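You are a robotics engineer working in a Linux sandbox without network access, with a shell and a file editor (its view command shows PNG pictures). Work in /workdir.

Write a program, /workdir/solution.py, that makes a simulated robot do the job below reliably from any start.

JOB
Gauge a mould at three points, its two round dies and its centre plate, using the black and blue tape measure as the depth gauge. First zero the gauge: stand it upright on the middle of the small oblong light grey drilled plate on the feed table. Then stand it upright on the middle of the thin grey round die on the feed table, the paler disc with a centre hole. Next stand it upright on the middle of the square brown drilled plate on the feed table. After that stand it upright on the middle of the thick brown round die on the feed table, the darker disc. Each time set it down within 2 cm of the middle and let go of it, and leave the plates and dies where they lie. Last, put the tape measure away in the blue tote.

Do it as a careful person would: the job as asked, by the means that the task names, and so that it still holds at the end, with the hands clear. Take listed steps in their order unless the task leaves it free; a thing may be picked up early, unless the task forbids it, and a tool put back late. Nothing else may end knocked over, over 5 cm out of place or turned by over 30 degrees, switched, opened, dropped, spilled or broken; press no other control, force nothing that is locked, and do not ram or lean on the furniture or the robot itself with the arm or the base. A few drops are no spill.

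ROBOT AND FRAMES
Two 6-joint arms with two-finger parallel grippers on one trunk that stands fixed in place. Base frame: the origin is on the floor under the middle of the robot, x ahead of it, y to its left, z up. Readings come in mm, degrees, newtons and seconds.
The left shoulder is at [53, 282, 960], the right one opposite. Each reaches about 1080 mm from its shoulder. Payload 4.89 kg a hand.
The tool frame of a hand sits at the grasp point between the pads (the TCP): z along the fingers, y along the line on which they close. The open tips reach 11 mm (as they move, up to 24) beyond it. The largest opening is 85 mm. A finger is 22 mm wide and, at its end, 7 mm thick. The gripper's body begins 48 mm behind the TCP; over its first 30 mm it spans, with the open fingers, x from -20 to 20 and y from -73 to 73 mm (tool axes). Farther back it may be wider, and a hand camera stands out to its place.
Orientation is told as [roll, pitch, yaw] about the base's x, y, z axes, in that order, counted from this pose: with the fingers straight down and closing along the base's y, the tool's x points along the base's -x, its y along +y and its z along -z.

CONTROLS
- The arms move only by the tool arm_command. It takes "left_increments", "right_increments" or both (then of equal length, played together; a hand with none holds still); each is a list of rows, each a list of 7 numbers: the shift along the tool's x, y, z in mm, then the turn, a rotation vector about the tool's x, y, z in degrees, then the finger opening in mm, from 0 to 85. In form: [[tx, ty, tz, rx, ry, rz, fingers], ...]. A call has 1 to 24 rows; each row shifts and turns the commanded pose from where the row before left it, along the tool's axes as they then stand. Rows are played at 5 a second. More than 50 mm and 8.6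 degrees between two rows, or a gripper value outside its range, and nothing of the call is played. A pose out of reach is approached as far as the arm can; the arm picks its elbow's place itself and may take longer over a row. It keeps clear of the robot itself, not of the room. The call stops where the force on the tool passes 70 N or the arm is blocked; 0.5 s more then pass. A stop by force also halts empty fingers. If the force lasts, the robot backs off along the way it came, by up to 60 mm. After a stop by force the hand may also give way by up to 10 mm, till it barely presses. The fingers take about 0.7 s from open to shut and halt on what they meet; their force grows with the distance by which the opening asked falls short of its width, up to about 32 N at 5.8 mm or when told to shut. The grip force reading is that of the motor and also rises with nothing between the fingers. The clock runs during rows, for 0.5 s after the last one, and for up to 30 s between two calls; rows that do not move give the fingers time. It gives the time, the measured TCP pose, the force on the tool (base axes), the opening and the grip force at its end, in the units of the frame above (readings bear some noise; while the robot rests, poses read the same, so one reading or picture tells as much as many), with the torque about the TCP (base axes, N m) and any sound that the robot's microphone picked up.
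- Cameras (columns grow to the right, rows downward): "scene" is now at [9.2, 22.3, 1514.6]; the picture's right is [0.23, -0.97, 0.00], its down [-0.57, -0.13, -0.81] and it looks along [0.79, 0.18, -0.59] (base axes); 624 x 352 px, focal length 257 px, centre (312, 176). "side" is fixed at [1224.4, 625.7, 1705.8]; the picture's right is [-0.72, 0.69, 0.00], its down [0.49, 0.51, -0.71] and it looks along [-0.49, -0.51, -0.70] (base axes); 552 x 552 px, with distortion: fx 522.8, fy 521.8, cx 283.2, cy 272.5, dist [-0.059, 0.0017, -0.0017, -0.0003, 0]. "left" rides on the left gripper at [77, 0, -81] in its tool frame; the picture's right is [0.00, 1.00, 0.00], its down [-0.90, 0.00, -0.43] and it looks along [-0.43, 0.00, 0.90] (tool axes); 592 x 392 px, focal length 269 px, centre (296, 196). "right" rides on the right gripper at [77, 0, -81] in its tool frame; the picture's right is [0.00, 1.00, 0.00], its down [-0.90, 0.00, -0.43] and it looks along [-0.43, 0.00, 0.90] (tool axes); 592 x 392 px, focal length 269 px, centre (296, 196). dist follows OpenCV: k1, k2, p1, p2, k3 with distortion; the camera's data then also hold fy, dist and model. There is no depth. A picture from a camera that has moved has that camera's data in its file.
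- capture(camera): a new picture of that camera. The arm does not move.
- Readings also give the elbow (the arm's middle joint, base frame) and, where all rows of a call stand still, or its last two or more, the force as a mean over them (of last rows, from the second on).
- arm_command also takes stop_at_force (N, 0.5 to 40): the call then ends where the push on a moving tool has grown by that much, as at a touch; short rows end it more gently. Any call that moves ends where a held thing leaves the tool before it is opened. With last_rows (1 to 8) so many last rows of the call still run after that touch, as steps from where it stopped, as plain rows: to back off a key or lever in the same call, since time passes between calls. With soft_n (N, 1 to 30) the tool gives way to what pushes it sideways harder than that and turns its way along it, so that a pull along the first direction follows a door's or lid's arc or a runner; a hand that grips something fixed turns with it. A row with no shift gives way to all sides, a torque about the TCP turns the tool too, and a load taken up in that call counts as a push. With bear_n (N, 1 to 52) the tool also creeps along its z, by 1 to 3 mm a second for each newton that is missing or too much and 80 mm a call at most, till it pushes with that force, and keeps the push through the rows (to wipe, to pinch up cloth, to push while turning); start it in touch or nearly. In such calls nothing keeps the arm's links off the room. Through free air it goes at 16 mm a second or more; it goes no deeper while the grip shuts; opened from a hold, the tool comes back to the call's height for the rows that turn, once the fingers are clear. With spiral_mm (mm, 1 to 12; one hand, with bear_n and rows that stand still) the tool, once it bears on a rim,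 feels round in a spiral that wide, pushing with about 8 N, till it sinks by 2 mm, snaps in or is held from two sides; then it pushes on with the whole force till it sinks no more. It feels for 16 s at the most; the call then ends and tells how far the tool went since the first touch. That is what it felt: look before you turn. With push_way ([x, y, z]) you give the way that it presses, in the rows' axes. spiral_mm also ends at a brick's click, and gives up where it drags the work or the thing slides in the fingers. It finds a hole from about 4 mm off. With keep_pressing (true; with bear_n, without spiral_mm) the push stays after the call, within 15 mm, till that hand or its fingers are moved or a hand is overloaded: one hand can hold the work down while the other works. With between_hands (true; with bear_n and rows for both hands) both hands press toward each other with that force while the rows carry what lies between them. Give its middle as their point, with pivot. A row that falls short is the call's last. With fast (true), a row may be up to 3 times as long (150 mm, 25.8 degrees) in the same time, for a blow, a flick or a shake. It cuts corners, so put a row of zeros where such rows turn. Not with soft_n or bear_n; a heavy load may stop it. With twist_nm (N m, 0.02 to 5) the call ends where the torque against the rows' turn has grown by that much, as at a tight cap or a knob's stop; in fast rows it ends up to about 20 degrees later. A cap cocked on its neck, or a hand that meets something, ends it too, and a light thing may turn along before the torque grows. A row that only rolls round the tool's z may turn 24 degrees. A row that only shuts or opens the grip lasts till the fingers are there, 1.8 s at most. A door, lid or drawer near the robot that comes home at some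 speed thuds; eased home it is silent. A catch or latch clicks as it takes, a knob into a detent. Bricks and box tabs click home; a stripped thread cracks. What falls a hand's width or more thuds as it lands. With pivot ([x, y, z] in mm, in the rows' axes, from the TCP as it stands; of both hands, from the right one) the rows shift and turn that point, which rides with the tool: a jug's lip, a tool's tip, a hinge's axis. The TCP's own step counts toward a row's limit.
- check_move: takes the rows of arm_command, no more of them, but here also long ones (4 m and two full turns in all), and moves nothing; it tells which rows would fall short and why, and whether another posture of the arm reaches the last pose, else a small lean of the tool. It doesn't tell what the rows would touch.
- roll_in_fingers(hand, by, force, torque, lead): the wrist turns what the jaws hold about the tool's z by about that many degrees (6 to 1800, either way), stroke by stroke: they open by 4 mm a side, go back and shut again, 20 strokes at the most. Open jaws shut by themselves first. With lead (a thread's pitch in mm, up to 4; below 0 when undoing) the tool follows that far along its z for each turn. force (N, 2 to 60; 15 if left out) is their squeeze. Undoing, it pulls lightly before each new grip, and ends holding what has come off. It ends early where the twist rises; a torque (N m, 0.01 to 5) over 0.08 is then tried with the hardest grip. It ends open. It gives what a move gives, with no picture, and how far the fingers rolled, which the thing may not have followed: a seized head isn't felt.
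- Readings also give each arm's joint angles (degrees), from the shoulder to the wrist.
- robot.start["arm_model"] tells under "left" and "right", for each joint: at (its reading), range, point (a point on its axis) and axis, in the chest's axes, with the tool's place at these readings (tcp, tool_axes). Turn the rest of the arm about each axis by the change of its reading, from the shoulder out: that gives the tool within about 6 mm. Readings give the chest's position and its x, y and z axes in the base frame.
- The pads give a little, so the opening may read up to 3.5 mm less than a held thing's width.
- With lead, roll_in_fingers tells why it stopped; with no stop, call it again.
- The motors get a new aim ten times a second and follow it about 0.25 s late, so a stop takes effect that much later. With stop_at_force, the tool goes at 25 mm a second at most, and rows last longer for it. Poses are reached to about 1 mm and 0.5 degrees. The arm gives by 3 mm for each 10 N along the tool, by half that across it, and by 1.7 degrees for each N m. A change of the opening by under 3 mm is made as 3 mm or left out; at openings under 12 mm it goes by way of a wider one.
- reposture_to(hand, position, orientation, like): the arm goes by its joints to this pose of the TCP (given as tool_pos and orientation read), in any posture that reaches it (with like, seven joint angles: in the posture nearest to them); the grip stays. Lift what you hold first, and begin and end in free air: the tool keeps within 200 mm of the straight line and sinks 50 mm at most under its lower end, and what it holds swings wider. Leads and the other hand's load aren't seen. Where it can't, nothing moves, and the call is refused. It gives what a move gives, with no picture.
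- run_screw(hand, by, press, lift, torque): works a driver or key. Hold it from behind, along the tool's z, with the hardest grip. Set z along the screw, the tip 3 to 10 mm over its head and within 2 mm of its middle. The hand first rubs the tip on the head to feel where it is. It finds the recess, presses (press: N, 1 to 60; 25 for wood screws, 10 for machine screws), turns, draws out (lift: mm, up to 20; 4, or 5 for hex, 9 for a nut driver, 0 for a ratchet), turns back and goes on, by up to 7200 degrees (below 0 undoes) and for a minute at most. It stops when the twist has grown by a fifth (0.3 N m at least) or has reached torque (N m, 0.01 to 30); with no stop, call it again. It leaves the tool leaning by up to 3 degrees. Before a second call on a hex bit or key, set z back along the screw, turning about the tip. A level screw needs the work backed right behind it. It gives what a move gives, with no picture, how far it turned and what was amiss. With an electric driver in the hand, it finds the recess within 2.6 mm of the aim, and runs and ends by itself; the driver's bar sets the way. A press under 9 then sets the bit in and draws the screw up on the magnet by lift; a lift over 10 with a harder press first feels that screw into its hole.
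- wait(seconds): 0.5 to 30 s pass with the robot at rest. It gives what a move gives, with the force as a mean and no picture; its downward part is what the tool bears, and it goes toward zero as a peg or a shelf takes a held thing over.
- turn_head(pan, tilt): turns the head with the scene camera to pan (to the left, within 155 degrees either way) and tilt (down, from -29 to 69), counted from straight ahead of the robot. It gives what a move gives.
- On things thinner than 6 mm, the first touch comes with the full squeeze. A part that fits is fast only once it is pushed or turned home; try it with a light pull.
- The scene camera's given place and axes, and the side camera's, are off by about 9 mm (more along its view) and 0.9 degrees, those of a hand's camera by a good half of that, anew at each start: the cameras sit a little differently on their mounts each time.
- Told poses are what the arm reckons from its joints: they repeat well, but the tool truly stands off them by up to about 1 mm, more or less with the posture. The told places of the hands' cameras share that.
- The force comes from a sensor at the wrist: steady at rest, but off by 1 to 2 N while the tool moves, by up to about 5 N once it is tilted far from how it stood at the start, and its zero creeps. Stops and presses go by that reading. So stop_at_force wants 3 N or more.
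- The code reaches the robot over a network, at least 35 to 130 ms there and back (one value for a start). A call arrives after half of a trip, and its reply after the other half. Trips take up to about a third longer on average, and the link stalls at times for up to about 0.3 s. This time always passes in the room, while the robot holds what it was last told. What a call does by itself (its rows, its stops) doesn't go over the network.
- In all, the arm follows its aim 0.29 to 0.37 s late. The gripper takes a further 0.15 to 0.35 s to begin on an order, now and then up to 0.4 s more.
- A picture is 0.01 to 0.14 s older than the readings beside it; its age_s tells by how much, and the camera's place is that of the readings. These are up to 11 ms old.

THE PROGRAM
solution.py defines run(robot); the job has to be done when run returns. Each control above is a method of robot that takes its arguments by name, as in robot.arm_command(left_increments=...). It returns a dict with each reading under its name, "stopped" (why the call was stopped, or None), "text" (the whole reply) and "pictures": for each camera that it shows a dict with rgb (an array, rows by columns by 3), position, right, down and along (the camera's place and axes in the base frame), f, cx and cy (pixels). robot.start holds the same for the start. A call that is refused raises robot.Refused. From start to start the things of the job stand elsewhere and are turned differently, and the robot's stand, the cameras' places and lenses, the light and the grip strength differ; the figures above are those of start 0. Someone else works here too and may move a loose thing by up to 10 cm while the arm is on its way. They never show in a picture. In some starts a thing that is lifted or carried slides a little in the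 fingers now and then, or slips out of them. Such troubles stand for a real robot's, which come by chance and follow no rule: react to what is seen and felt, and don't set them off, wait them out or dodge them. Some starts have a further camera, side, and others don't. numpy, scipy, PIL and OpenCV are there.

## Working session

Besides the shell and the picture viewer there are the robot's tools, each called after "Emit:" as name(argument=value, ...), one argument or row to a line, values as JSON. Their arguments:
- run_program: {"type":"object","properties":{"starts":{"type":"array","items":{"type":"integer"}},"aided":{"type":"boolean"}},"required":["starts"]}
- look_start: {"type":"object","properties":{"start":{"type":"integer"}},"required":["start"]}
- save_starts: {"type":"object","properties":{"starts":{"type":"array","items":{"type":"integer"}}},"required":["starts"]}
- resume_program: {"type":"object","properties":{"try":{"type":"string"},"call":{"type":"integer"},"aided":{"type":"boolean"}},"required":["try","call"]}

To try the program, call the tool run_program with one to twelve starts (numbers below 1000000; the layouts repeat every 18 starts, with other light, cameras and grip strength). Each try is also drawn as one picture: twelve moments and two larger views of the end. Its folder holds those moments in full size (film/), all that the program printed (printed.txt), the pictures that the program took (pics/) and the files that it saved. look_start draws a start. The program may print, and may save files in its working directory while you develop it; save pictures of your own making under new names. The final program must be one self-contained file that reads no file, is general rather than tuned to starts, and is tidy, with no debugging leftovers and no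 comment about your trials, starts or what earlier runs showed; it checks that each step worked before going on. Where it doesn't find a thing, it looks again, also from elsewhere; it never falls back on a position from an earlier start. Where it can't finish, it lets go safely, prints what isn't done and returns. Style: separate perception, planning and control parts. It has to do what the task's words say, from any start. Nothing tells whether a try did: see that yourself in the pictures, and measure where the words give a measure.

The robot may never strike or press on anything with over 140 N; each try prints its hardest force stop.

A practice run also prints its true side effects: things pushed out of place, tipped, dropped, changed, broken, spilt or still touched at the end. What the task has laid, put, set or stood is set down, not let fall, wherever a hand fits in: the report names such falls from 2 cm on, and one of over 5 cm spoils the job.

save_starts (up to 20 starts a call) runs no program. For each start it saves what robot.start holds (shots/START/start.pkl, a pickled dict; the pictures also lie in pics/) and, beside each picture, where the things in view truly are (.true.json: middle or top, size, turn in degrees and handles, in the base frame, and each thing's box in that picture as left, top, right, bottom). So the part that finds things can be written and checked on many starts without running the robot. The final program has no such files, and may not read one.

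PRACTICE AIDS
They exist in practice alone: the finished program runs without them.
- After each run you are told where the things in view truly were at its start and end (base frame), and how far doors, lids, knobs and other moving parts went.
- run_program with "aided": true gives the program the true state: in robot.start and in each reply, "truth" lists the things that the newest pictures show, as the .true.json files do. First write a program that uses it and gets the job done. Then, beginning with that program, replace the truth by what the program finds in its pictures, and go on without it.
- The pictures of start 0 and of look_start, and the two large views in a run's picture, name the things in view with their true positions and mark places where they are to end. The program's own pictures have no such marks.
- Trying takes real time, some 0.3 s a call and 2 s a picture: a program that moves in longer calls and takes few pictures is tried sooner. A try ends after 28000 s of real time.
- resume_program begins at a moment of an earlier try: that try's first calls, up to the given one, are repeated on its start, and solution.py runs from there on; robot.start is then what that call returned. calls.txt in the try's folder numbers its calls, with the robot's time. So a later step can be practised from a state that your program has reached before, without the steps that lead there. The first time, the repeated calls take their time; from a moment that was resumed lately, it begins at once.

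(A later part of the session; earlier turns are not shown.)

```bash
cd /workdir && cat src/c_tape.py src/d_world.py
```

```text
# ---- the tape measure: found by drawing its blue parts and comparing ------------------

class Patch:
    """The part of a view round one place, at a fixed scale, to match the tape measure in."""
    SIZE, SCALE, FINE = 96, 1.4, 3  # cells a side, mm a cell, drawing cells to a cell

    def __init__(self, view, centre, backdrop):
        self.view, self.centre = view, centre
        self.zoom = max(view.depth(centre), 40) / view.focal / self.SCALE
        self.origin = view.project(centre) - (self.SIZE - 1) / 2 / self.zoom
        cells = np.arange(self.SIZE)
        pixels = grid(cells, cells)[:, ::-1].reshape(self.SIZE, self.SIZE, 2) / self.zoom + self.origin
        blue = cv2.GaussianBlur(view.blue, (0, 0), 0.5 / self.zoom) if self.zoom < 0.7 else view.blue
        self.blue = sample(blue, pixels)
        self.backdrop = sample(backdrop[0], pixels)
        self.weight = sample(backdrop[1], pixels)
        self.haze = 0.7 * max(self.zoom, 1)

    def draw(self, tape):
        """How blue each cell would be with the tape measure in this pose."""
        size = self.SIZE * self.FINE
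        canvas = np.zeros((size, size, 2), np.uint8)
        eye = (self.view.position - tape.centre) @ tape.axes
        in_front = {"front": eye[1] < -CASE_HALF, "back": eye[1] > CASE_HALF,
                    "button": (eye - TAPE_PARTS["button"][0]) @ BUTTON_WAY > 0}
        order = [part for part, front in in_front.items() if not front] + ["case"]
        order += [part for part, front in in_front.items() if front]
        order += ["label"] * bool(eye[1] < -CASE_HALF - 3) + ["clip"] * bool(eye[1] > CASE_HALF + 3)
        for part in order:
            pixels = self.view.project(tape.to_world(TAPE_PARTS[part]))
            cells = ((pixels - self.origin) * self.zoom + 0.5) * self.FINE - 0.5
            fill_hull(canvas, cells, (255 * (part in in_front), 255))
        canvas = cv2.resize(canvas, (self.SIZE, self.SIZE), interpolation=cv2.INTER_AREA)
        blue, cover = cv2.GaussianBlur(canvas.astype(np.float32) / 255, (0, 0), self.haze).transpose(2, 0, 1)
        return blue + (1 - cover) * self.backdrop

    def misses(self, tape, blur=0.0):
        miss = (self.draw(tape) - self.blue) * self.weight
        return (cv2.GaussianBlur(miss, (0, 0), blur) if blur else miss).ravel()

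    def best_place(self, axes, reach=20):
        """Where, at the patch's height, a tape measure with these axes fits the picture best."""
        seen, drawn = (cv2.GaussianBlur((blue - self.backdrop) * self.weight, (0, 0), 1.5)
                       for blue in (self.blue, self.draw(Tape(self.centre, axes))))
        misses = cv2.matchTemplate(np.pad(seen, reach), drawn, cv2.TM_SQDIFF)
        shift = (np.array(cv2.minMaxLoc(misses)[2]) - reach) / self.zoom
        return self.view.on_plane(self.view.project(self.centre) + shift, self.centre[2])


def tape_match(patches, tape):
    """1 where the drawn tape measure explains the pictures fully, 0 or less where not at all."""
    miss = unexplained = drawn = 0.0
    for patch in patches:
        expected = patch.draw(tape)
        miss += (((expected - patch.blue) * patch.weight) ** 2).sum()
        unexplained += (((patch.backdrop - patch.blue) * patch.weight) ** 2).sum()
        drawn += (((patch.backdrop - expected) * patch.weight) ** 2).sum()
    return 1 - miss / (unexplained + drawn + 5)


SLIDING = np.eye(6)[[0, 1, 5]]  # the ways in which it can move while it rests on a level top
ANY_WAY = np.eye(6)


def fit_tape(patches, tape, freedom, blurs=(3.0, 1.5, 0.0)):
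    """Refine a pose by damped Gauss-Newton steps, from blurred to sharp."""
    steps = freedom * (1, 1, 1, 2.5, 2.5, 2.5)

    def misses(pose, blur):
        return np.concatenate([patch.misses(pose, blur) for patch in patches])

    for blur in blurs:
        miss = misses(tape, blur)
        for _ in range(5):
            slopes = np.column_stack([misses(tape.moved(step), blur) - miss for step in steps])
            normal = slopes.T @ slopes
            normal += (0.003 * np.trace(normal) / len(steps) + 1e-6) * np.eye(len(steps))
            change = np.clip(-np.linalg.solve(normal, slopes.T @ miss), -6, 6)
            tries = [tape.moved(gain * change @ steps) for gain in (1.0, 2.0)]
            better, new_miss = min(((t, misses(t, blur)) for t in tries), key=lambda p: p[1] @ p[1])
            gain = 1 - (new_miss @ new_miss) / (miss @ miss + 1e-9)
            if gain > 0:
                tape, miss = better, new_miss
            if gain < 0.01:
                break
    return tape


# Its axes when it rests on each of its six sides: upright, on either face, on an end, on its top.
RESTS = Rotation.from_rotvec([(0, 0, 0), (90, 0, 0), (-90, 0, 0), (0, 90, 0), (0, -90, 0), (180, 0, 0)],
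                             degrees=True).as_matrix()


def squared_up(axes):
    """The nearest axes with one of them plumb, and by how many degrees they differ."""
    axis = np.abs(axes[2]).argmax()
    plumb = axes[:, axis] * np.sign(axes[2, axis])
    turn = Rotation.align_vectors([UP], [plumb])[0]
    return turn.as_matrix() @ axes, np.degrees(turn.magnitude())


def meeting_point(views, points):
    """Where the views' lines of sight through their points come nearest each other."""
    normal, target = 0.01 * np.eye(3), 0.01 * np.mean(points, axis=0)
    for view, point in zip(views, points):
        ray = unit(point - view.position)
        across = np.eye(3) - np.outer(ray, ray)
        normal, target = normal + across, target + across @ point
    return np.linalg.solve(normal, target)


def tape_guesses(patches):
    """Poses that roughly explain the patches: the best two turns with each side down."""
    guesses = []
    for rest in RESTS:
        turns = [about_z(yaw) @ rest for yaw in range(0, 360, 20)]
        poses = [Tape(meeting_point([patch.view for patch in patches],
                                    [patch.best_place(axes) for patch in patches]), axes) for axes in turns]
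        poses.sort(key=lambda pose: sum((patch.misses(pose, 1.5) ** 2).sum() for patch in patches))
        guesses += poses[:2]
    return guesses


def odd_spots(view, backdrop, z):
    """Places at height z where a view shows blue, or lacks it, as a tape measure would make it."""
    odd = (np.abs(view.blue - backdrop[0]) * backdrop[1] > 0.5).astype(np.uint8)
    odd = cv2.morphologyEx(odd, cv2.MORPH_OPEN, np.ones((2, 2), np.uint8))
    pixel = max(view.position[2] - z, 60) / view.focal
    count, labels = cv2.connectedComponents(grow(odd, min(15 / pixel, 30)))
    spots = []
    for label in range(1, count):
        rows, columns = np.nonzero((labels == label) & (odd > 0))
        places = view.on_plane(np.column_stack([columns, rows]), z)
        area = len(rows) * (view.depth(places.mean(0)) / view.focal) ** 2
        if 60 < area < 7000 and np.ptp(places, axis=0).max() < 150:
            spots.append((places.min(0) + places.max(0)) / 2)
    return spots


# ---- the world: what all pictures so far have shown -----------------------------------

CELL = 5.0
MAP_XS, MAP_YS = np.arange(250, 1251, CELL), np.arange(-700, 701, CELL)
CELLS = grid(MAP_XS, MAP_YS).reshape(len(MAP_XS), len(MAP_YS), 2)
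LEVELS = np.arange(0, 151, 10.0)  # the heights at which clutter is looked for


def cell_of(points):
    """Indices of the map's cells under points."""
    return tuple(np.clip(((points[..., i] - values[0]) / CELL + 0.5).astype(int), 0, len(values) - 1)
                 for i, values in enumerate((MAP_XS, MAP_YS)))


class World:
    """The table, the things on it, and how the cameras sit on their mounts."""

    def __init__(self):
        self.mounts = {side: np.zeros(6) for side in SIDES}
        self.table = BENCH_HEIGHT
        self.things = {}
        self.clutter = np.zeros(CELLS.shape[:2], np.float32)  # how tall the other things are

    def survey(self, views):
        """Find the things in the first views, and calibrate the cameras on them."""
        for slack in (35, 8):
            records = []
            for kind in reversed(KINDS):
                for sighting in filter(is_sure, (self.sight(view, kind) for view in views)):
                    last = records[-1][-1].thing if records else None
                    if not last or last.kind is not kind or apart(last.centre, sighting.thing.centre) > slack:
                        records.append([])
                    records[-1].append(sighting)
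                    self.things[kind] = sighting.thing
            if records:
                self.table, centres = calibrate(records, self.mounts, self.table)
                for record, centre in zip(records, centres):
                    thing = record[-1].thing
                    self.things[thing.kind] = Thing(thing.kind, centre, thing.yaw)
            for view in views:
                view.refresh()
        self.map_clutter(views)

    def sight(self, view, kind, tape=None):
        covered = np.zeros_like(view.hand)
        if tape:
            covered |= view.silhouette(tape.to_world(TAPE_HULL), 2)
        if kind is not TOTE and TOTE in self.things:
            covered |= view.silhouette(self.things[TOTE].hull(self.table))
        return find_thing(view, kind, self.table, covered, self.things.get(kind))

    def update(self, view, tape=None):
        """Take in a new view; return the kinds whose places it shows."""
        shown = set()
        for kind in KINDS:
            sighting, last = self.sight(view, kind, tape), self.things.get(kind)
            if is_sure(sighting):
                self.things[kind] = sighting.thing
                shown.add(kind)
            elif sighting and last and apart(sighting.thing.centre, last.centre) < 5:
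                shown.add(kind)
        return shown

    def map_clutter(self, views):
        """Find how tall the other things on the table are: at each cell, the height at which
        the views agree best, if they show neither the table nor a known thing there."""
        images = []
        for view in views:
            colours = cv2.GaussianBlur(np.dstack([1.5 * view.redness, view.blueness, view.lightness / 2]), (0, 0), 1.2)
            foreign = (np.abs(colours - (-0.22, 0, 0)) > (0.38, 0.25, 0.25)).any(-1)
            foreign &= grow(view.blue, 12) < 0.5
            for thing in self.things.values():
                foreign &= view.silhouette(thing.hull(self.table), 5) == 0
            images.append(np.dstack([colours, foreign]).astype(np.float32))
        totes = [self.backdrop(view)[0] for view in views]
        discord = []
        for height in LEVELS:
            points = np.dstack([CELLS, np.full(CELLS.shape[:2], self.table + height)])
            looks = []
            for view, image, tote in zip(views, images, totes):
                pixels = view.project(points).astype(np.float32)
                hidden = sample(view.hand + tote * np.float32(height < TOTE.height), pixels, 1.0)
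                looks.append(((hidden < 0.01) & (view.depth(points) > 30), cv2.remap(image, pixels, None, 1)))
            pairs = [(a & b, np.abs(one - other)[..., :3].sum(-1)) for (a, one), (b, other) in combinations(looks, 2)]
            mean = ((0.25 + sum(both * np.minimum(gap, 0.4) for both, gap in pairs))
                    / (1 + sum(both for both, _ in pairs)))
            foreign = sum(seen * (values[..., 3] - 0.55) for seen, values in looks) > 0.5
            discord.append(cv2.GaussianBlur(mean, (0, 0), 1.5) + (~foreign if height else -0.04) + height / 5000)
        self.clutter = cv2.morphologyEx(LEVELS[np.argmin(discord, 0)].astype(np.float32), cv2.MORPH_OPEN, np.ones((3, 3)))
        self.clutter[MAP_XS < self.front()] = 0

    def front(self):
        """How near to the robot the table is known to reach."""
        return min((thing.centre[0] - thing.kind.half[0] for thing in self.things.values()), default=MAP_XS[0])

    def relief(self):
        """The height of the table and the known things at each cell of the map."""
        heights = np.zeros(CELLS.shape[:2], np.float32)
        for kind, thing in self.things.items():
            outside = thing.outside(CELLS)
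            top = kind.height
            if kind is TOTE:
                top = np.interp(-outside, (TOTE_WALL, TOTE_WALL + TOTE_TAPER), (top, TOTE_FLOOR))
            heights = np.maximum(heights, np.where(outside < 0, top, 0).astype(np.float32))
        return heights + np.float32(self.table)

    def backdrop(self, view):
        """How blue a view would be without the tape measure, and where that is sure."""
        tote = np.zeros_like(view.hand)
        if TOTE in self.things:
            tote = view.silhouette(self.things[TOTE].hull(self.table))
        sure = (view.hand == 0) & ((grow(tote, 4) & grow(1 - tote, 4)) == 0)
        return tote.astype(np.float32), sure.astype(np.float32)

    def tape_spots(self, view, near):
        """Places in a view that may be the tape measure, those nearest to near first."""
        spots = odd_spots(view, self.backdrop(view), self.table + TAPE_HALF[2])
        spots = [spot for spot in spots if self.front() - 200 < spot[0] < MAP_XS[-1] and abs(spot[1]) < MAP_YS[-1]]
        return sorted(spots, key=lambda spot: apart(spot, near))

    def settled(self, tape):
        """The pose squared up and set on the top under it, or None if it leans on something."""
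        axes, lean = squared_up(tape.axes)
        squared = Tape(tape.centre, axes)
        gap = squared.bottom - self.relief()[cell_of(tape.centre)]
        return Tape(tape.centre - gap * UP, axes) if lean < 10 and abs(gap) < 10 else None

    def confirm_tape(self, view, expected):
        """The tape measure's pose if the view shows it about as expected, else None."""
        patches = [Patch(view, expected.centre, self.backdrop(view))]
        tape = fit_tape(patches, expected, SLIDING)
        turn = np.degrees(Rotation.from_matrix(tape.axes @ expected.axes.T).magnitude())
        near = apart(tape.centre, expected.centre) < 12 and turn < 15
        return tape if near and tape_match(patches, tape) > 0.7 else None

    def identify_tape(self, views, near):
        """The tape measure's pose, however it lies, from several views of one place; or None."""
        patches = []
        for view in views:
            spots = self.tape_spots(view, near)
            if spots and apart(spots[0], near) < 90:
                patches.append(Patch(view, spots[0], self.backdrop(view)))
        if len(patches) < 2:
            return None
        poses = [fit_tape(patches, guess, ANY_WAY) for guess in tape_guesses(patches)]
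        scored = [(tape_match(patches, pose), pose) for pose in poses]
        for pose in filter(None, map(self.settled, poses)):
            pose = fit_tape(patches, pose, SLIDING)
            scored.append((tape_match(patches, pose) + 0.03, pose))
        match, tape = max(scored, key=lambda item: item[0])
        return tape if match > 0.6 else None
```

```bash
cd /workdir && cat src/e_plan.py
```

```text
# ======================================================================================
# Planning
# ======================================================================================
# A hand's pose is [x, y, z, heading, lean, bank]: its camera stands out towards the heading,
# and its fingers lean from straight down towards the heading too.

DOWN = np.diag([1.0, -1.0, -1.0])
ARM_BASE = {"right": np.array([60.0, -420.0, 960.0]), "left": np.array([60.0, 420.0, 960.0])}
TOOL_LENGTH, WRIST_LINK, WRIST_OFFSET, FULL_STRETCH = 242.0, 100.0, 134.0, 808.0
CAMERA_PLACE = np.array([77.0, 0.0, -81.0])
PARKED = {"right": np.array([420.0, -480.0, 1250.0, 180, 0, 0]),
          "left": np.array([420.0, 480.0, 1250.0, 180, 0, 0])}
WIDEST = 85.0
HOVER = 75.0         # the open hand waits this far above a grasp
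CLEARANCE = 32.0     # what travels keeps this far above what it passes
EMPTY_FLOOR = 100.0  # the empty hand takes nothing as lower, since the tape measure may stand there
OVER_ALL = 240.0     # nothing that stands on the table is taller
NO_WAY = 1e4         # the cost of what can't be done
EXTRA_MOVE = 15.0    # the cost of setting the tape measure down once more
TURN_A_COST = 40.0   # degrees of turning it on the way that cost 1
RADII = (8.0, 20.0, 42.0, 55.0)

Posture = namedtuple("Posture", "stretch roll bend wrists")
Grasp = namedtuple("Grasp", "place axes width opening cost")  # the hand in the tape measure's frame
Holds = namedtuple("Holds", "tapes costs rolls")              # arrays by arm, grasp and tape pose
Move = namedtuple("Move", "side grasp goals")                 # it goes to the first of the goals
FREE_SPOT = "free spot"                                       # a goal beside the kinds of things


def hand_axes(angles):
    return Rotation.from_euler("ZYX", np.multiply(angles, (1, -1, 1)), degrees=True).as_matrix() @ DOWN


def hand_pose(tcp, axes):
    angles = Rotation.from_matrix(axes @ DOWN).as_euler("ZYX", degrees=True) * (1, -1, 1)
    return np.concatenate([tcp, angles], axis=-1)


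def raised(pose, height):
    return pose + height * np.eye(6)[2]


def posture(side, tcp, axes):
    """How the arm stands for these hand poses: how far it is stretched, how far its last joint
    has rolled, how well its wrist is bent (0 is singular) and where its three wrist joints are."""
    sign = 1 if side == "right" else -1
    x, y, z = np.moveaxis(axes, -1, 0)
    third = tcp - TOOL_LENGTH * z - ARM_BASE[side]
    offset = np.minimum(WRIST_OFFSET / np.linalg.norm(third[..., :2], axis=-1), 1)
    across = level(bearing(third) - sign * np.degrees(np.arcsin(offset)) + 90)
    link = np.cross(z, across)
    bend = np.linalg.norm(link, axis=-1)
    second = third - WRIST_LINK * link / np.maximum(bend, 1e-6)[..., None]
    first = second - sign * WRIST_OFFSET * across
    roll = np.degrees(np.arctan2((link * y).sum(-1), -(link * x).sum(-1)))
    wrists = np.stack([first, second, third], -2) + ARM_BASE[side]
    return Posture(np.linalg.norm(first, axis=-1), roll, bend, wrists)


def reach_cost(side, tcp, axes):
    arm = posture(side, tcp, axes)
    beyond = (arm.stretch > FULL_STRETCH) | (arm.stretch < 250) | (np.abs(arm.roll) > 168) | (arm.bend < 0.45)
    beyond |= apart(arm.wrists, PARKED[SIDES[side == "right"]]).min(-1) < 170
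    return (NO_WAY * beyond + (np.maximum(arm.stretch - 760, 0) / 25) ** 2
            + (np.maximum(np.abs(arm.roll) - 150, 0) / 15) ** 2)


def hand_balls(opening, width):
    """Balls (x, y, z, index of the radius) in the tool frame that cover a hand
    while its fingers close from opening to width."""
    tip, finger = tip_reach(width), opening / 2 + 4
    return np.vstack([grid((-5, 5), (-finger, finger), (tip - 6, tip - 22), [0]),
                      grid((-5, 5), (-width / 2 - 4, width / 2 + 4), [tip - 6], [0]),
                      grid([0], (-finger - 10, finger + 10), [tip - 52], [1]),
                      grid([0], (-55, -25, 25, 55), [-72], [1]),
                      grid((55, 82), [0], [-100], [1]),
                      grid([0], [0], (-125, -165, -205), [2])])


def loaded_balls(grasp):
    """The same for a hand with the tape measure in it."""
    inside = grid(*[(-half, 0, half) for half in TAPE_HALF - RADII[0]])
    tape = np.column_stack([(inside - grasp.place) @ grasp.axes, np.zeros(len(inside))])
    return np.vstack([hand_balls(grasp.width, grasp.width), tape])


class Obstacles:
    """Height maps of what the arms must miss: the known things, and what is merely doubtful."""

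    def __init__(self, world, floor=0.0):
        known = np.maximum(world.relief(), np.float32(world.table + floor))
        self.doubtful = grow(np.maximum(known, world.clutter + np.float32(world.table)), 12 / CELL)
        self.grown = np.array([[grow(heights, radius / CELL) + radius for radius in RADII]
                               for heights in (known, self.doubtful)])

    def gaps(self, side, tcp, axes, balls):
        """How far each hand pose may sink before it meets a known thing, and a doubtful one."""
        centres = np.concatenate([tcp[:, None] + np.einsum("nij,mj->nmi", axes, balls[:, :3]),
                                  posture(side, tcp, axes).wrists], axis=1)
        sizes = np.append(balls[:, 3], [3, 3, 3]).astype(int)
        return (centres[..., 2] - self.grown[(slice(None), sizes, *cell_of(centres))]).min(-1)

    def cost(self, side, tcp, axes, balls):
        known, doubtful = self.gaps(side, tcp, axes, balls)
        return NO_WAY * (known < 0) + np.clip(-doubtful, 0, 80) / 4 + 4 * (doubtful < 0)

    def hides(self, eyes, target):
        """Whether anything may stand between each eye and the target."""
        points = target + np.linspace(0.1, 0.9, 25)[:, None, None] * (eyes - target)
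        return (points[..., 2] < self.doubtful[cell_of(points)]).any(0)


def route(side, start, goal, obstacles, balls, cruise=0.0):
    """Poses from start to goal, or to above it: straight, but in reach and over what is in the way.

    The way keeps to the height of its higher end, though not above the cruise height for that.
    """
    def made_good(path):
        axes = hand_axes(path[:, 3:])
        inward = unit((ARM_BASE[side] - path[:, :3]) * (1, 1, 0))
        for _ in range(3):
            excess = np.maximum(posture(side, path[:, :3], axes).stretch - FULL_STRETCH, 0)
            path[:, :3] += inward * excess[:, None]
            known = obstacles.gaps(side, path[:, :3], axes, balls)[0]
            doubtful = obstacles.gaps(side, path[:, :3], axes, balls[balls[:, 3] == 0])[1]
            path[:, 2] += np.maximum(np.maximum(CLEARANCE - known, 15 - doubtful), 0)
        path[:, 2] = maximum_filter1d(path[:, 2], 7)
        return path

    short = wrap(goal[3] - start[3])
    paths = []
    for turn in (short, short - np.copysign(360, short)):
        end = np.concatenate([goal[:3], [start[3] + turn], goal[4:]])
        count = int(max(apart(start, end) / 10, np.abs(end - start)[3:].max() / 3)) + 2
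        paths.append(np.linspace(start, end, count))
    path = min(paths, key=lambda p: np.abs(posture(side, p[:, :3], hand_axes(p[:, 3:])).roll).max())
    end = made_good(path[-1:].copy())
    path[:, 2] = np.maximum(path[:, 2], min(max(start[2], goal[2]), cruise))
    return np.vstack([start, made_good(path), end])


# ---- where to look from ----------------------------------------------------------------

def aimed(target, angles, distance, sideways=0.0):
    """Hand poses whose camera shows the target a little above the fingers, from this distance."""
    ray = unit(np.array([-0.33, 0.0, 0.94]) + np.multiply.outer(sideways, (0, 1, 0)))
    axes = hand_axes(angles)
    return hand_pose(target - np.einsum("...ij,...j->...i", axes, distance * ray + CAMERA_PLACE), axes)


def vantage(side, now, target, earlier, world):
    """The cost and pose of a clear look at the target, from another way than the earlier eyes."""
    options = grid(np.arange(0, 360, 15), np.arange(-20, 51, 10), [0], (340, 380, 420), (-0.5, 0, 0.5))
    poses = aimed(target, options[:, :3], options[:, 3:4], options[:, 4])
    tcp, axes = poses[:, :3], hand_axes(poses[:, 3:])
    eyes = tcp + axes @ CAMERA_PLACE
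    cost = reach_cost(side, tcp, axes) + NO_WAY * (tcp[:, 2] < world.table + OVER_ALL + 20) + options[:, 3] / 40
    cost += 15 * Obstacles(world).hides(eyes, target) + np.linalg.norm(tcp - now[:3], axis=1) / 200
    cost += np.abs(posture(side, tcp, axes).roll - posture(side, now[:3], hand_axes(now[3:])).roll) / 100
    cost += ((np.degrees(np.arccos(unit(eyes - target)[:, 2].clip(-1, 1))) - 30) / 10) ** 2
    for eye in earlier:
        cost += 12 * np.exp(-(np.linalg.norm(unit(eyes - target) - unit(eye - target), axis=1) / 0.5) ** 2)
    return cost.min(), poses[cost.argmin()]


# ---- how to take the tape measure and where to set it down -----------------------------

def all_grasps():
    """Grasps across the tape measure's faces, its length or its height, from every way round."""
    grasps = []
    for axis, depths, cost in ((1, (18, 5), 0), (0, (7, -2), 12), (2, (7, -2), 14)):
        width = 2 * TAPE_HALF[axis]
        for sign, (cos, sin), depth in product((1, -1), ring(36), depths):
            closing = sign * np.eye(3)[axis]
            along = cos * np.eye(3)[axis - 1] + sin * np.eye(3)[axis - 2]
            axes = np.column_stack([np.cross(closing, along), closing, along])
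            grasps.append(Grasp((depth - tip_reach(width)) * along, axes, width, min(width + 34, WIDEST),
                                cost + 8 * (depth != depths[0])))
    return grasps


GRASPS = all_grasps()
GRASP_COSTS = np.array([grasp.cost for grasp in GRASPS])


def holding(tape, grasp):
    """The hand's pose that has this grasp on a tape measure in this pose."""
    return hand_pose(tape.to_world(grasp.place), tape.axes @ grasp.axes)


def held(pose, grasp):
    """The tape measure's pose in a hand that has this grasp on it."""
    axes = hand_axes(pose[3:]) @ grasp.axes.T
    return Tape(pose[:3] - axes @ grasp.place, axes)


class Planner:
    """Chooses arms, grasps and ways to set down so that all the steps left stay within reach."""

    def __init__(self, world):
        self.world = world
        self.obstacles = Obstacles(world)

    def free_spot(self):
        """A bare place on the table, in easy reach of both hands, to change grasps at."""
        bare = (self.obstacles.doubtful < self.world.table + 1) & (CELLS[..., 0] > self.world.front())
        room = cv2.distanceTransform(bare.astype(np.uint8), cv2.DIST_L2, 5) * CELL
        score = np.minimum(room, 110) - 0.15 * apart(CELLS, np.array([640.0, 0.0]))
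        return CELLS.reshape(-1, 2)[score.argmax()]

    def endings(self, goal):
        """The poses in which the tape measure may be left at a goal."""
        if goal is FREE_SPOT:
            places, rests = [np.append(self.free_spot(), self.world.table)], RESTS
        elif goal is TOTE:
            offsets = np.array([(0, 0), (45, 0), (-45, 0), (0, 22), (0, -22)])
            places, rests = self.world.things[TOTE].to_world(offsets, self.world.table + TOTE_FLOOR), RESTS[:3]
        else:
            places, rests = [np.append(self.world.things[goal].centre, self.world.table + goal.height)], RESTS[:1]
        return [Tape(place + UP * (np.abs(rest[2]) @ TAPE_HALF), about_z(yaw) @ rest)
                for place, rest, yaw in product(places, rests, range(0, 360, 15))]

    def holds(self, tapes):
        """What it costs to hold the tape measure in each of these poses, by arm and by grasp."""
        centres, turns = np.array([t.centre for t in tapes]), np.array([t.axes for t in tapes])
        places, tools = np.array([g.place for g in GRASPS]), np.array([g.axes for g in GRASPS])
        widths = np.array([g.width for g in GRASPS])
        steep = tools[:, :, 2] @ turns[:, 2].T < -0.49
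        flat = np.abs(tools[:, :, 1] @ turns[:, 2].T) < 0.7
        costs = np.full((len(SIDES), len(GRASPS), len(tapes)), NO_WAY)
        rolls = np.zeros_like(costs)
        for width, opening in {(g.width, g.opening) for g in GRASPS}:
            grasp, tape = np.nonzero(steep & flat & (widths == width)[:, None])
            axes = turns[tape] @ tools[grasp]
            tcp = centres[tape] + np.einsum("nij,nj->ni", turns[tape], places[grasp])
            comfort = ((axes[:, 2, 0] - 0.34) / 0.35) ** 2 + (axes[:, 2, 1] / 0.3) ** 2
            for i, side in enumerate(SIDES):
                rolls[i, grasp, tape] = posture(side, tcp, axes).roll
                costs[i, grasp, tape] = (comfort + reach_cost(side, tcp, axes)
                                         + reach_cost(side, tcp + 130 * UP, axes)
                                         + self.obstacles.cost(side, tcp, axes, hand_balls(opening, width)))
        return Holds(tapes, costs, rolls)

    def set_downs(self, goals):
        """The holds that leave it at the first goal, with the cost of all later steps added."""
        def going_on(onward):
            return (holds.costs + (onward + GRASP_COSTS)[..., None]).min((0, 1))

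        holds = self.holds(self.endings(goals[0]))
        holds.costs[...] += [2 * EXTRA_MOVE * (abs(tape.axes[2, 0]) > 0.5) for tape in holds.tapes]  # rocks on its end
        if len(goals) == 1:
            return holds
        onward = self.set_downs(goals[1:]).costs.min(-1)
        if goals[0] is FREE_SPOT:  # it may take a second change of grasp there
            twice = (holds.costs + going_on(onward)).min(-1) + EXTRA_MOVE
            later = going_on(np.minimum(onward, twice)) + EXTRA_MOVE
        else:  # a later step that is out of the way must not keep this one from being done
            later = going_on(onward)
            later = np.minimum(later - later.min(), 4 * EXTRA_MOVE)
        return holds._replace(costs=holds.costs + later)

    def move(self, tape, goals, side_now, failures):
        """The best next move towards the goals, or None. Shuns hand poses that have failed."""
        now = self.holds([tape])
        taking = now.costs[..., 0] + GRASP_COSTS + [[2 * (side != side_now)] for side in SIDES]
        for pose in failures:
            if apart(pose, tape.centre) < 30:
                failed = tape.axes.T @ hand_axes(pose[3:])
                taking += [EXTRA_MOVE * (np.trace(failed.T @ grasp.axes) > 2.7) for grasp in GRASPS]
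        options = []
        for stops in (goals, [FREE_SPOT] + goals):
            then = self.set_downs(stops)
            costs = taking + (then.costs + np.abs(then.rolls - now.rolls) / TURN_A_COST).min(-1)
            side, grasp = np.unravel_index(costs.argmin(), costs.shape)
            options.append((costs.min(), Move(SIDES[side], GRASPS[grasp], stops)))
        cost, move = min(options, key=lambda option: option[0])
        return move if cost < NO_WAY else None

    def ending(self, move, pose):
        """The best pose to leave the tape measure in, for a hand that has it at this pose; or None."""
        then = self.set_downs(move.goals)
        row = SIDES.index(move.side), [grasp is move.grasp for grasp in GRASPS].index(True)
        roll = posture(move.side, pose[:3], hand_axes(pose[3:])).roll
        costs = then.costs[row] + np.abs(then.rolls[row] - roll) / TURN_A_COST
        return then.tapes[costs.argmin()] if costs.min() < NO_WAY else None
```

```bash
cd /workdir && cat src/f_control.py src/g_job.py src/dev.py build.sh
```

```text
# ======================================================================================
# Control
# ======================================================================================

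Pace = namedtuple("Pace", "mm degrees")  # the longest step of a row
BRISK, STEADY, CAREFUL, CREEP = Pace(40, 7), Pace(18, 5), Pace(5, 2), Pace(3, 1)
ROWS_A_CALL = 24


class Setback(Exception):
    """A step went wrong in a way that another attempt may mend."""


class Arm:
    """One arm with its gripper and its camera."""

    def __init__(self, robot, side):
        self.robot, self.side = robot, side
        self.opening = WIDEST
        self.read(robot.start)

    def read(self, reply):
        turn = Rotation.from_euler("xyz", reply[f"{self.side}_orientation"], degrees=True)
        self.axes = turn.as_matrix() @ np.diag([-1.0, 1.0, -1.0])
        self.tcp = np.array(reply[f"{self.side}_tool_pos"], float)
        self.pose = hand_pose(self.tcp, self.axes)
        self.width = reply[f"{self.side}_width"]

    def command(self, steps, **guard):
        """Play steps (shift and turn); return why the call stopped, or None."""
        rows = [[float(value) for value in (*step, self.opening)] for step in steps]
        reply = self.robot.arm_command(**{f"{self.side}_increments": rows}, **guard)
        self.read(reply)
        return reply["stopped"]

    def follow(self, path, pace, **guard):
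        """Move along a path of poses, easing in and out; return why it stopped, or None."""
        changes = np.diff(path, axis=0)
        lengths = np.maximum(np.linalg.norm(changes[:, :3], axis=1) / pace.mm,
                             np.linalg.norm(changes[:, 3:], axis=1) / pace.degrees)
        marks = np.append(0, np.cumsum(lengths + 1e-9))
        ends = np.linspace(0, marks[-1], int(marks[-1] / (ROWS_A_CALL - 2)) + 2)
        for begin, end in zip(ends, ends[1:]):
            rows = np.arange(int(end - begin) + 3)
            shares = np.cumsum(np.minimum(np.minimum(rows + 1, len(rows) - rows), 2.5))
            places = begin + (end - begin) * shares / shares[-1]
            poses = np.column_stack([np.interp(places, marks, column) for column in path.T])
            tcp, axes, steps = self.tcp, self.axes, []
            for next_tcp, next_axes in zip(poses[:, :3], hand_axes(poses[:, 3:])):
                turn = Rotation.from_matrix(axes.T @ next_axes).as_rotvec(degrees=True)
                steps.append([*(axes.T @ (next_tcp - tcp)), *turn])
                tcp, axes = next_tcp, next_axes
            stop = self.command(steps, **guard)
            if stop:
                return stop
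            if np.linalg.norm(self.tcp - tcp) > 12:
                return "the arm fell short"
        return None

    def straight_to(self, pose, pace, **guard):
        goal = pose.copy()
        goal[3] = self.pose[3] + wrap(pose[3] - self.pose[3])
        return self.follow(np.array([self.pose, goal]), pace, **guard)

    def rise(self, height, pace=STEADY):
        return self.straight_to(raised(self.pose, height), pace)

    def grip(self, opening):
        self.opening = opening
        self.command([np.zeros(6)])

    def holds(self, grasp):
        return self.opening == 0 and abs(self.width - grasp.width) < 7

    def lower_onto(self, pose, beyond):
        """Feel down to where the held thing rests: at pose, or up to beyond mm lower.

        A touch well above pose is tried again, harder, to be sure that it is one.
        """
        force = 4
        for _ in range(4):
            height = self.tcp[2]
            way = np.array([self.pose, raised(self.pose, pose[2] - beyond - height)])
            if not self.follow(way, CREEP, stop_at_force=force):
                return False
            if self.width < 10 or self.tcp[2] < pose[2] + 5 or (force > 4 and self.tcp[2] > height - 6):
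                return True
            force = 7
        return False

    def view(self, mount):
        picture = self.robot.capture(camera=self.side)["pictures"][self.side]
        return View(picture, self.side, mount, self.tcp, self.axes, self.width)


# ======================================================================================
# The job
# ======================================================================================

# Looks over the table: the place aimed at, the hand's heading and lean, and the distance.
SURVEY = {"left": (((830, 200), 180, -5, 450), ((760, 170), 260, 5, 420), ((760, 130), 335, 40, 400)),
          "right": (((850, -150), 180, -5, 450), ((800, -170), 100, 0, 420), ((800, -100), 25, 40, 400))}
SEARCH_PLACES = grid((600, 900), (0, -300, 300))
ON_THE_MIDDLE = 10.0  # of the 20 mm allowed; the rest is left for the cameras' error
ATTEMPTS = 14         # at one step of the job


class GiveUp(Exception):
    """The job can't be finished."""


class Job:
    """Looks, plans, moves and checks, step by step."""

    def __init__(self, robot):
        self.arms = {side: Arm(robot, side) for side in SIDES}
        self.arm = self.arms["right"]  # the arm at work; the other one is parked
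        self.world = World()
        self.overviews = []   # the first pictures of the whole table
        self.unsure = set()   # kinds whose places have to be seen again
        self.tape = None      # the tape measure's pose, while it is known and not in a hand
        self.last_seen = np.append(SEARCH_PLACES.mean(0), BENCH_HEIGHT)
        self.set_at = None    # the goal at which it was set down, until it is taken again
        self.grasp = None     # the grasp, while the hand holds it
        self.taken_at = None  # the hand's pose when it took hold
        self.failures = []    # hand poses at which a grasp has failed

    # ---- moving and looking ----

    def travel(self, pose):
        """Take the hand to a pose, over everything on the way, with or without the tape measure."""
        arm, world = self.arm, self.world
        if self.grasp:
            path = route(arm.side, arm.pose, pose, Obstacles(world), loaded_balls(self.grasp))
        else:
            path = route(arm.side, arm.pose, pose, Obstacles(world, EMPTY_FLOOR), hand_balls(WIDEST, WIDEST),
                         cruise=world.table + OVER_ALL + 20)
        pace = STEADY if self.grasp else BRISK
        if path[1, 2] > path[0, 2] + 15:
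            self.check(arm.follow(path[:2], pace))
            path = path[1:]
        self.check(arm.follow(path, pace))

    def check(self, stop):
        """Raise a setback if the tape measure has left the hand, or the last move was stopped."""
        if self.grasp and not self.arm.holds(self.grasp):
            self.last_seen, self.grasp = held(self.arm.pose, self.grasp).centre, None
            raise Setback("the tape measure slipped out of the fingers")
        if stop:
            raise Setback(f"the arm stopped ({stop})")

    def use(self, side):
        if side != self.arm.side:
            self.travel(PARKED[self.arm.side])
            self.arm = self.arms[side]

    def look(self):
        """Take a picture from where the hand is; return it and the kinds that it shows."""
        view = self.arm.view(self.world.mounts[self.arm.side])
        shown = self.world.update(view, held(self.arm.pose, self.grasp) if self.grasp else self.tape)
        self.unsure -= shown
        return view, shown

    def look_at(self, place, earlier):
        """Look at a place with the empty hand that is best for it, from a new direction."""
        options = []
        for side, arm in self.arms.items():
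            cost, pose = vantage(side, arm.pose, place, [view.position for view in earlier], self.world)
            options.append((cost + 8 * (arm is not self.arm), side, pose))
        cost, side, pose = min(options, key=lambda option: option[0])
        if cost < NO_WAY:
            self.use(side)
            self.travel(pose)
        return self.look()[0]

    def survey(self):
        for side, looks in SURVEY.items():
            self.use(side)
            for place, heading, lean, distance in looks:
                self.travel(aimed(np.append(place, BENCH_HEIGHT), (heading, lean, 0), distance))
                self.overviews.append(self.arm.view(self.world.mounts[side]))
        self.world.survey(self.overviews)
        self.unsure = set(KINDS) - set(self.world.things)
        self.find_unsure()
        self.find_tape(self.overviews[::-1])

    def search(self, first, views=()):
        """Yield the views at hand, then new ones: two of the first place, then all over the table."""
        yield from views
        earlier = []
        for place in [first[:2]] * 2 + sorted(SEARCH_PLACES, key=lambda place: apart(place, first)):
            earlier = [self.look_at(np.append(place, self.world.table + 40), earlier)]
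            yield earlier[0]

    def find_unsure(self):
        """Look until every plate, die or tote whose place is in doubt has shown."""
        for kind in KINDS:
            if kind in self.unsure:
                last = self.world.things.get(kind)
                views = self.search(last.centre if last else SEARCH_PLACES.mean(0))
                if all(kind in self.unsure for _ in views):
                    raise GiveUp(f"the {kind.name} can't be found")

    def find_tape(self, views=()):
        """Look for spots like the tape measure, and closely at each of them, until it is found."""
        self.tape, ruled_out = None, []
        for view in self.search(self.last_seen, views):
            for spot in self.world.tape_spots(view, self.last_seen)[:2]:
                if sum(apart(spot, other) < 60 for other in ruled_out) > 1:
                    continue
                closer = []
                for _ in range(3):
                    closer.append(self.look_at(spot, closer))
                self.tape = self.world.identify_tape(closer, spot)
                if self.tape:
                    self.last_seen = self.tape.centre
                    self.world.map_clutter(self.overviews + closer)
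                    return
                ruled_out.append(spot)
        raise GiveUp("the tape measure can't be found")

    # ---- handling the tape measure ----

    def take(self, move):
        """Take hold of the tape measure, after a last look at it from just above."""
        self.use(move.side)
        arm, grasp = self.arm, move.grasp
        arm.opening = grasp.opening
        self.travel(raised(holding(self.tape, grasp), HOVER))
        tape = self.world.confirm_tape(self.look()[0], self.tape)
        self.tape = self.set_at = None
        if not tape:
            self.failures.append(arm.pose)
            raise Setback("the tape measure isn't where it was")
        pose = holding(tape, grasp)
        self.check(arm.straight_to(raised(pose, HOVER - 10), STEADY))
        if not arm.straight_to(pose, CAREFUL, stop_at_force=6):
            arm.grip(0)
        if not arm.holds(grasp):
            self.failures.append(pose)
            raise Setback("the fingers didn't get hold of the tape measure")
        self.grasp, self.taken_at = grasp, arm.pose

    def carry(self, move):
        """Bring the tape measure over its goal as that lies now; return the pose to set it in."""
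        goal = move.goals[0]
        for _ in range(4):
            ending = Planner(self.world).ending(move, self.arm.pose)
            if not ending:
                break
            pose = holding(ending, self.grasp)
            above = raised(pose, CLEARANCE + (TOTE.height - TOTE_FLOOR) * (goal is TOTE))
            if goal is FREE_SPOT:
                self.travel(above)
                return pose
            planned = self.world.things[goal]
            self.look_ahead(goal, above)
            if not self.has_moved(planned) and apart(self.arm.tcp, above) > 5:
                self.travel(above)
                self.look()
            if not self.has_moved(planned):
                pose[:2] += self.world.things[goal].centre - planned.centre
                return pose
        raise Setback("there is no way to set the tape measure down there")

    def look_ahead(self, goal, above):
        """See the goal past the held tape measure: from a little short of it, else from aside."""
        self.unsure.add(goal)
        for back, aside in ((0 if goal is TOTE else 60, 0), (150, 0), (80, 90), (80, -90)):
            pose = above.copy()
            pose[:3] += aside * level(above[3] + 90) - back * level(above[3])
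            self.travel(pose)
            if goal in self.look()[1]:
                return
        raise Setback(f"the {goal.name} isn't to be seen")

    def has_moved(self, before):
        now = self.world.things[before.kind]
        turned = before.kind is TOTE and abs(wrap(now.yaw - before.yaw, 180)) > 5
        return turned or apart(now.centre, before.centre) > 12

    def set_down(self, pose):
        """Lower the tape measure till it rests, let go and take the hand up, clear of it."""
        arm, grasp = self.arm, self.grasp
        if arm.tcp[2] > pose[2] + CLEARANCE + 10 or apart(arm.tcp, pose) > 1.5:
            self.check(arm.straight_to(raised(pose, CLEARANCE), STEADY))
        rests = arm.lower_onto(pose, held(pose, grasp).bottom - self.world.table + 10)
        self.check(None if rests else "nothing bore the tape measure")
        expected = held(np.concatenate([arm.tcp[:2], pose[2:]]), grasp)
        arm.grip(grasp.opening)
        self.grasp, self.last_seen = None, expected.centre
        self.check(arm.rise(HOVER))
        return expected

    def transfer(self, move):
        """One move of the tape measure, and a look at how it has come to stand."""
        goal = move.goals[0]
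        self.take(move)
        expected = self.set_down(self.carry(move))
        self.set_at = goal
        if goal is not FREE_SPOT:
            self.unsure.add(goal)
            self.tape = expected
            self.tape = self.world.confirm_tape(self.look()[0], expected)

    def recover(self):
        """After a setback: put back what is still held, and get the hand open and clear."""
        arm = self.arm
        if self.grasp:
            with suppress(Setback):
                self.travel(raised(self.taken_at, CLEARANCE))
                self.set_down(self.taken_at)
        if self.grasp:
            self.last_seen, self.grasp = arm.tcp, None
            arm.lower_onto(raised(arm.pose, self.world.table - arm.tcp[2]), 0)
        if arm.opening == 0 and arm.width > 10:
            arm.grip(min(arm.width + 20, WIDEST))
        if arm.rise(np.clip(self.world.table + 160 - arm.tcp[2], 20, 150)):
            inward = np.append(unit((ARM_BASE[arm.side] - arm.tcp) * (1, 1, 0)), np.zeros(3))
            arm.straight_to(arm.pose + 40 * inward, CAREFUL, stop_at_force=10)
        arm.grip(WIDEST)

    # ---- the steps ----

    def is_at(self, kind):
        """Whether the tape measure now stands or lies as this step asks."""
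        thing, tape = self.world.things[kind], self.tape
        if kind is TOTE:
            return thing.outside(tape.centre) < -TOTE_WALL and tape.centre[2] < self.world.table + 70
        return (tape.tilt < 8 and apart(tape.centre, thing.centre) < ON_THE_MIDDLE
                and abs(tape.bottom - self.world.table - kind.height) < 8)

    def bring_to(self, goals):
        """Set the tape measure down at the first of the goals, and see that it is there."""
        goal = goals[0]
        for _ in range(ATTEMPTS):
            try:
                if not self.tape:
                    self.find_tape()
                self.find_unsure()
                if self.set_at is goal and self.is_at(goal):
                    return
                move = Planner(self.world).move(self.tape, goals, self.arm.side, self.failures)
                if not move:
                    raise GiveUp("no hand can take the tape measure where it lies")
                self.transfer(move)
            except Setback as setback:
                print(f"On the way to the {goal.name}: {setback}.")
                self.recover()
        raise GiveUp(f"the tape measure couldn't be set down at the {goal.name}")


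def run(robot):
    job, goals = Job(robot), list(KINDS)
    try:
        job.survey()
        while goals:
            job.bring_to(goals)
            print(f"Done: {goals.pop(0).name}.")
    except (GiveUp, Setback, robot.Refused) as reason:
        print(f"Stopping: {reason}. Not done: {', '.join(goal.name for goal in goals)}.")
        job.recover()
    with suppress(Setback):
        job.travel(PARKED[job.arm.side])


# ---------------- development logging ----------------
import pickle, time, traceback
_NAMES={ZERO_PLATE:('drilled plate',18),THIN_DIE:('round die',27),CENTRE_PLATE:('drilled plate',19),THICK_DIE:('round die',39),TOTE:('dispatch tote',120)}
_T={};_REC=[];_LOG=[];_S={'t':0,'n':0,'c':0}
def _log(*a): _LOG.append('%6.1f c%d p%d '%(_S['t'],_S['c'],_S['n'])+' '.join(str(np.round(x,1).tolist()) if isinstance(x,(np.ndarray,np.floating)) else str(x) for x in a))
class _Proxy:
    def __init__(s,r): s.r=r;s.start=r.start;s.Refused=r.Refused;_REC.append({k:v for k,v in r.start.items() if k!='pictures'})
    def arm_command(s,**k):
        r=s.r.arm_command(**k);_REC.append(r);_S['t']=r['time_s'];_S['c']+=1
        side='left' if 'left_increments' in k else 'right'
        if r['stopped']: _log('  stop',r['stopped'][:75],r[side+'_tool_pos'],r[side+'_contact_force'],r[side+'_width'])
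        return r
    def capture(s,camera):
        r=s.r.capture(camera=camera);_S['n']+=1;_S['c']+=1
        p=dict(r['pictures'][camera]);p['rgb']=cv2.imencode('.png',np.asarray(p['rgb']))[1]
        _REC.append(dict(r,pictures={camera:p}))
        for t in r.get('truth') or []:
            if 'size' in t:_T[t['name'],int(t['size'][2])]=t
        return r
def _errs(w,kinds): return {k.name.split()[0]:np.round(w.things[k].centre-_T[_NAMES[k]]['centre'][:2],1).tolist() if _NAMES[k] in _T else np.round(w.things[k].centre).tolist() for k in KINDS if k in kinds}
def _tape(t):
    if not t: return None
    u=_T.get(('tape measure',67))
    return '%s yaw %.0f tilt %.0f'%(t.centre.round(1).tolist(),bearing(t.axes[:,0]),t.tilt)+(' err %s true yaw %s tilt %s'%((t.centre-u['centre']).round(1).tolist(),u['yaw'],u.get('tilt')) if u else '')
def _hook(cls,name,fn):
    old=getattr(cls,name)
    def new(*a,**k):
        r=old(*a,**k);fn(r,*a,**k);return r
    setattr(cls,name,new)
def _sv(r,w,views):
    _log('survey',np.float64(w.table),'front',np.float64(w.front()),{s:m.round(1).tolist() for s,m in w.mounts.items()},_errs(w,w.things));np.save('clutter0.npy',w.clutter.astype('u1'));_S['w']=w
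_hook(World,'survey',_sv)
_hook(World,'update',lambda r,w,v,t=None:_log('  look',v.side,_errs(w,r)))
_hook(World,'confirm_tape',lambda r,w,v,e:_log('  confirm',_tape(r),'%.2f'%tape_match([Patch(v,e.centre,w.backdrop(v))],r or e)))
_hook(World,'identify_tape',lambda r,w,v,n:_log('  identify',n,_tape(r),r and '%.2f'%tape_match([Patch(x,r.centre,w.backdrop(x)) for x in v],r)))
_hook(Planner,'move',lambda r,p,t,*a:_log('move',*((r.side,r.grasp.width,r.grasp.cost,holding(t,r.grasp),getattr(r.goals[0],'name','spot')) if r else [None])))
_hook(Planner,'ending',lambda r,p,m,x:_log('  ending',r and holding(r,m.grasp)))
_hook(Arm,'follow',lambda r,a,path,pace,**k:(r and 'as was asked' not in r or (a.opening==0 and pace is STEADY and path[:,2].max()-a.tcp[2]>14)) and _log('    follow',a.side,pace.mm,'to',a.pose,'top',path[:,2].max(),'err',a.tcp-path[-1,:3],a.width,r and r[:18]))
_hook(Job,'is_at',lambda r,j,k:_log('is_at',k.name,r,np.float64(apart(j.tape.centre,j.world.things[k].centre)),'true',np.float64(apart(np.array(_T['tape measure',67]['centre']),np.array(_T[_NAMES[k]]['centre']))) if _T else ''))
_print=print
def print(*a): _log('PRINT',*a);(a[0].startswith('Done') or _print(*a))
_run=run
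def run(robot):
    try: _run(_Proxy(robot))
    except Exception: _log(traceback.format_exc());_print(traceback.format_exc()[-700:])
    _print('end',_S['t'],'s',_S['n'],'pictures; steps done',sum('PRINT Done' in l for l in _LOG))
    open('log.txt','w').write('\n'.join(_LOG)+'\n');pickle.dump(_REC,open('rec.pkl','wb'))
    if 'w' in _S: np.save('clutter1.npy',_S['w'].clutter.astype('u1'))
#!/bin/sh
# build.sh [dev]
cd /workdir
cat src/a_models.py src/b_view.py src/c_tape.py src/d_world.py src/e_plan.py src/f_control.py src/g_job.py > final.py
if [ -n "$1" ]; then cat final.py src/$1.py > solution.py; else cp final.py solution.py; fi
```

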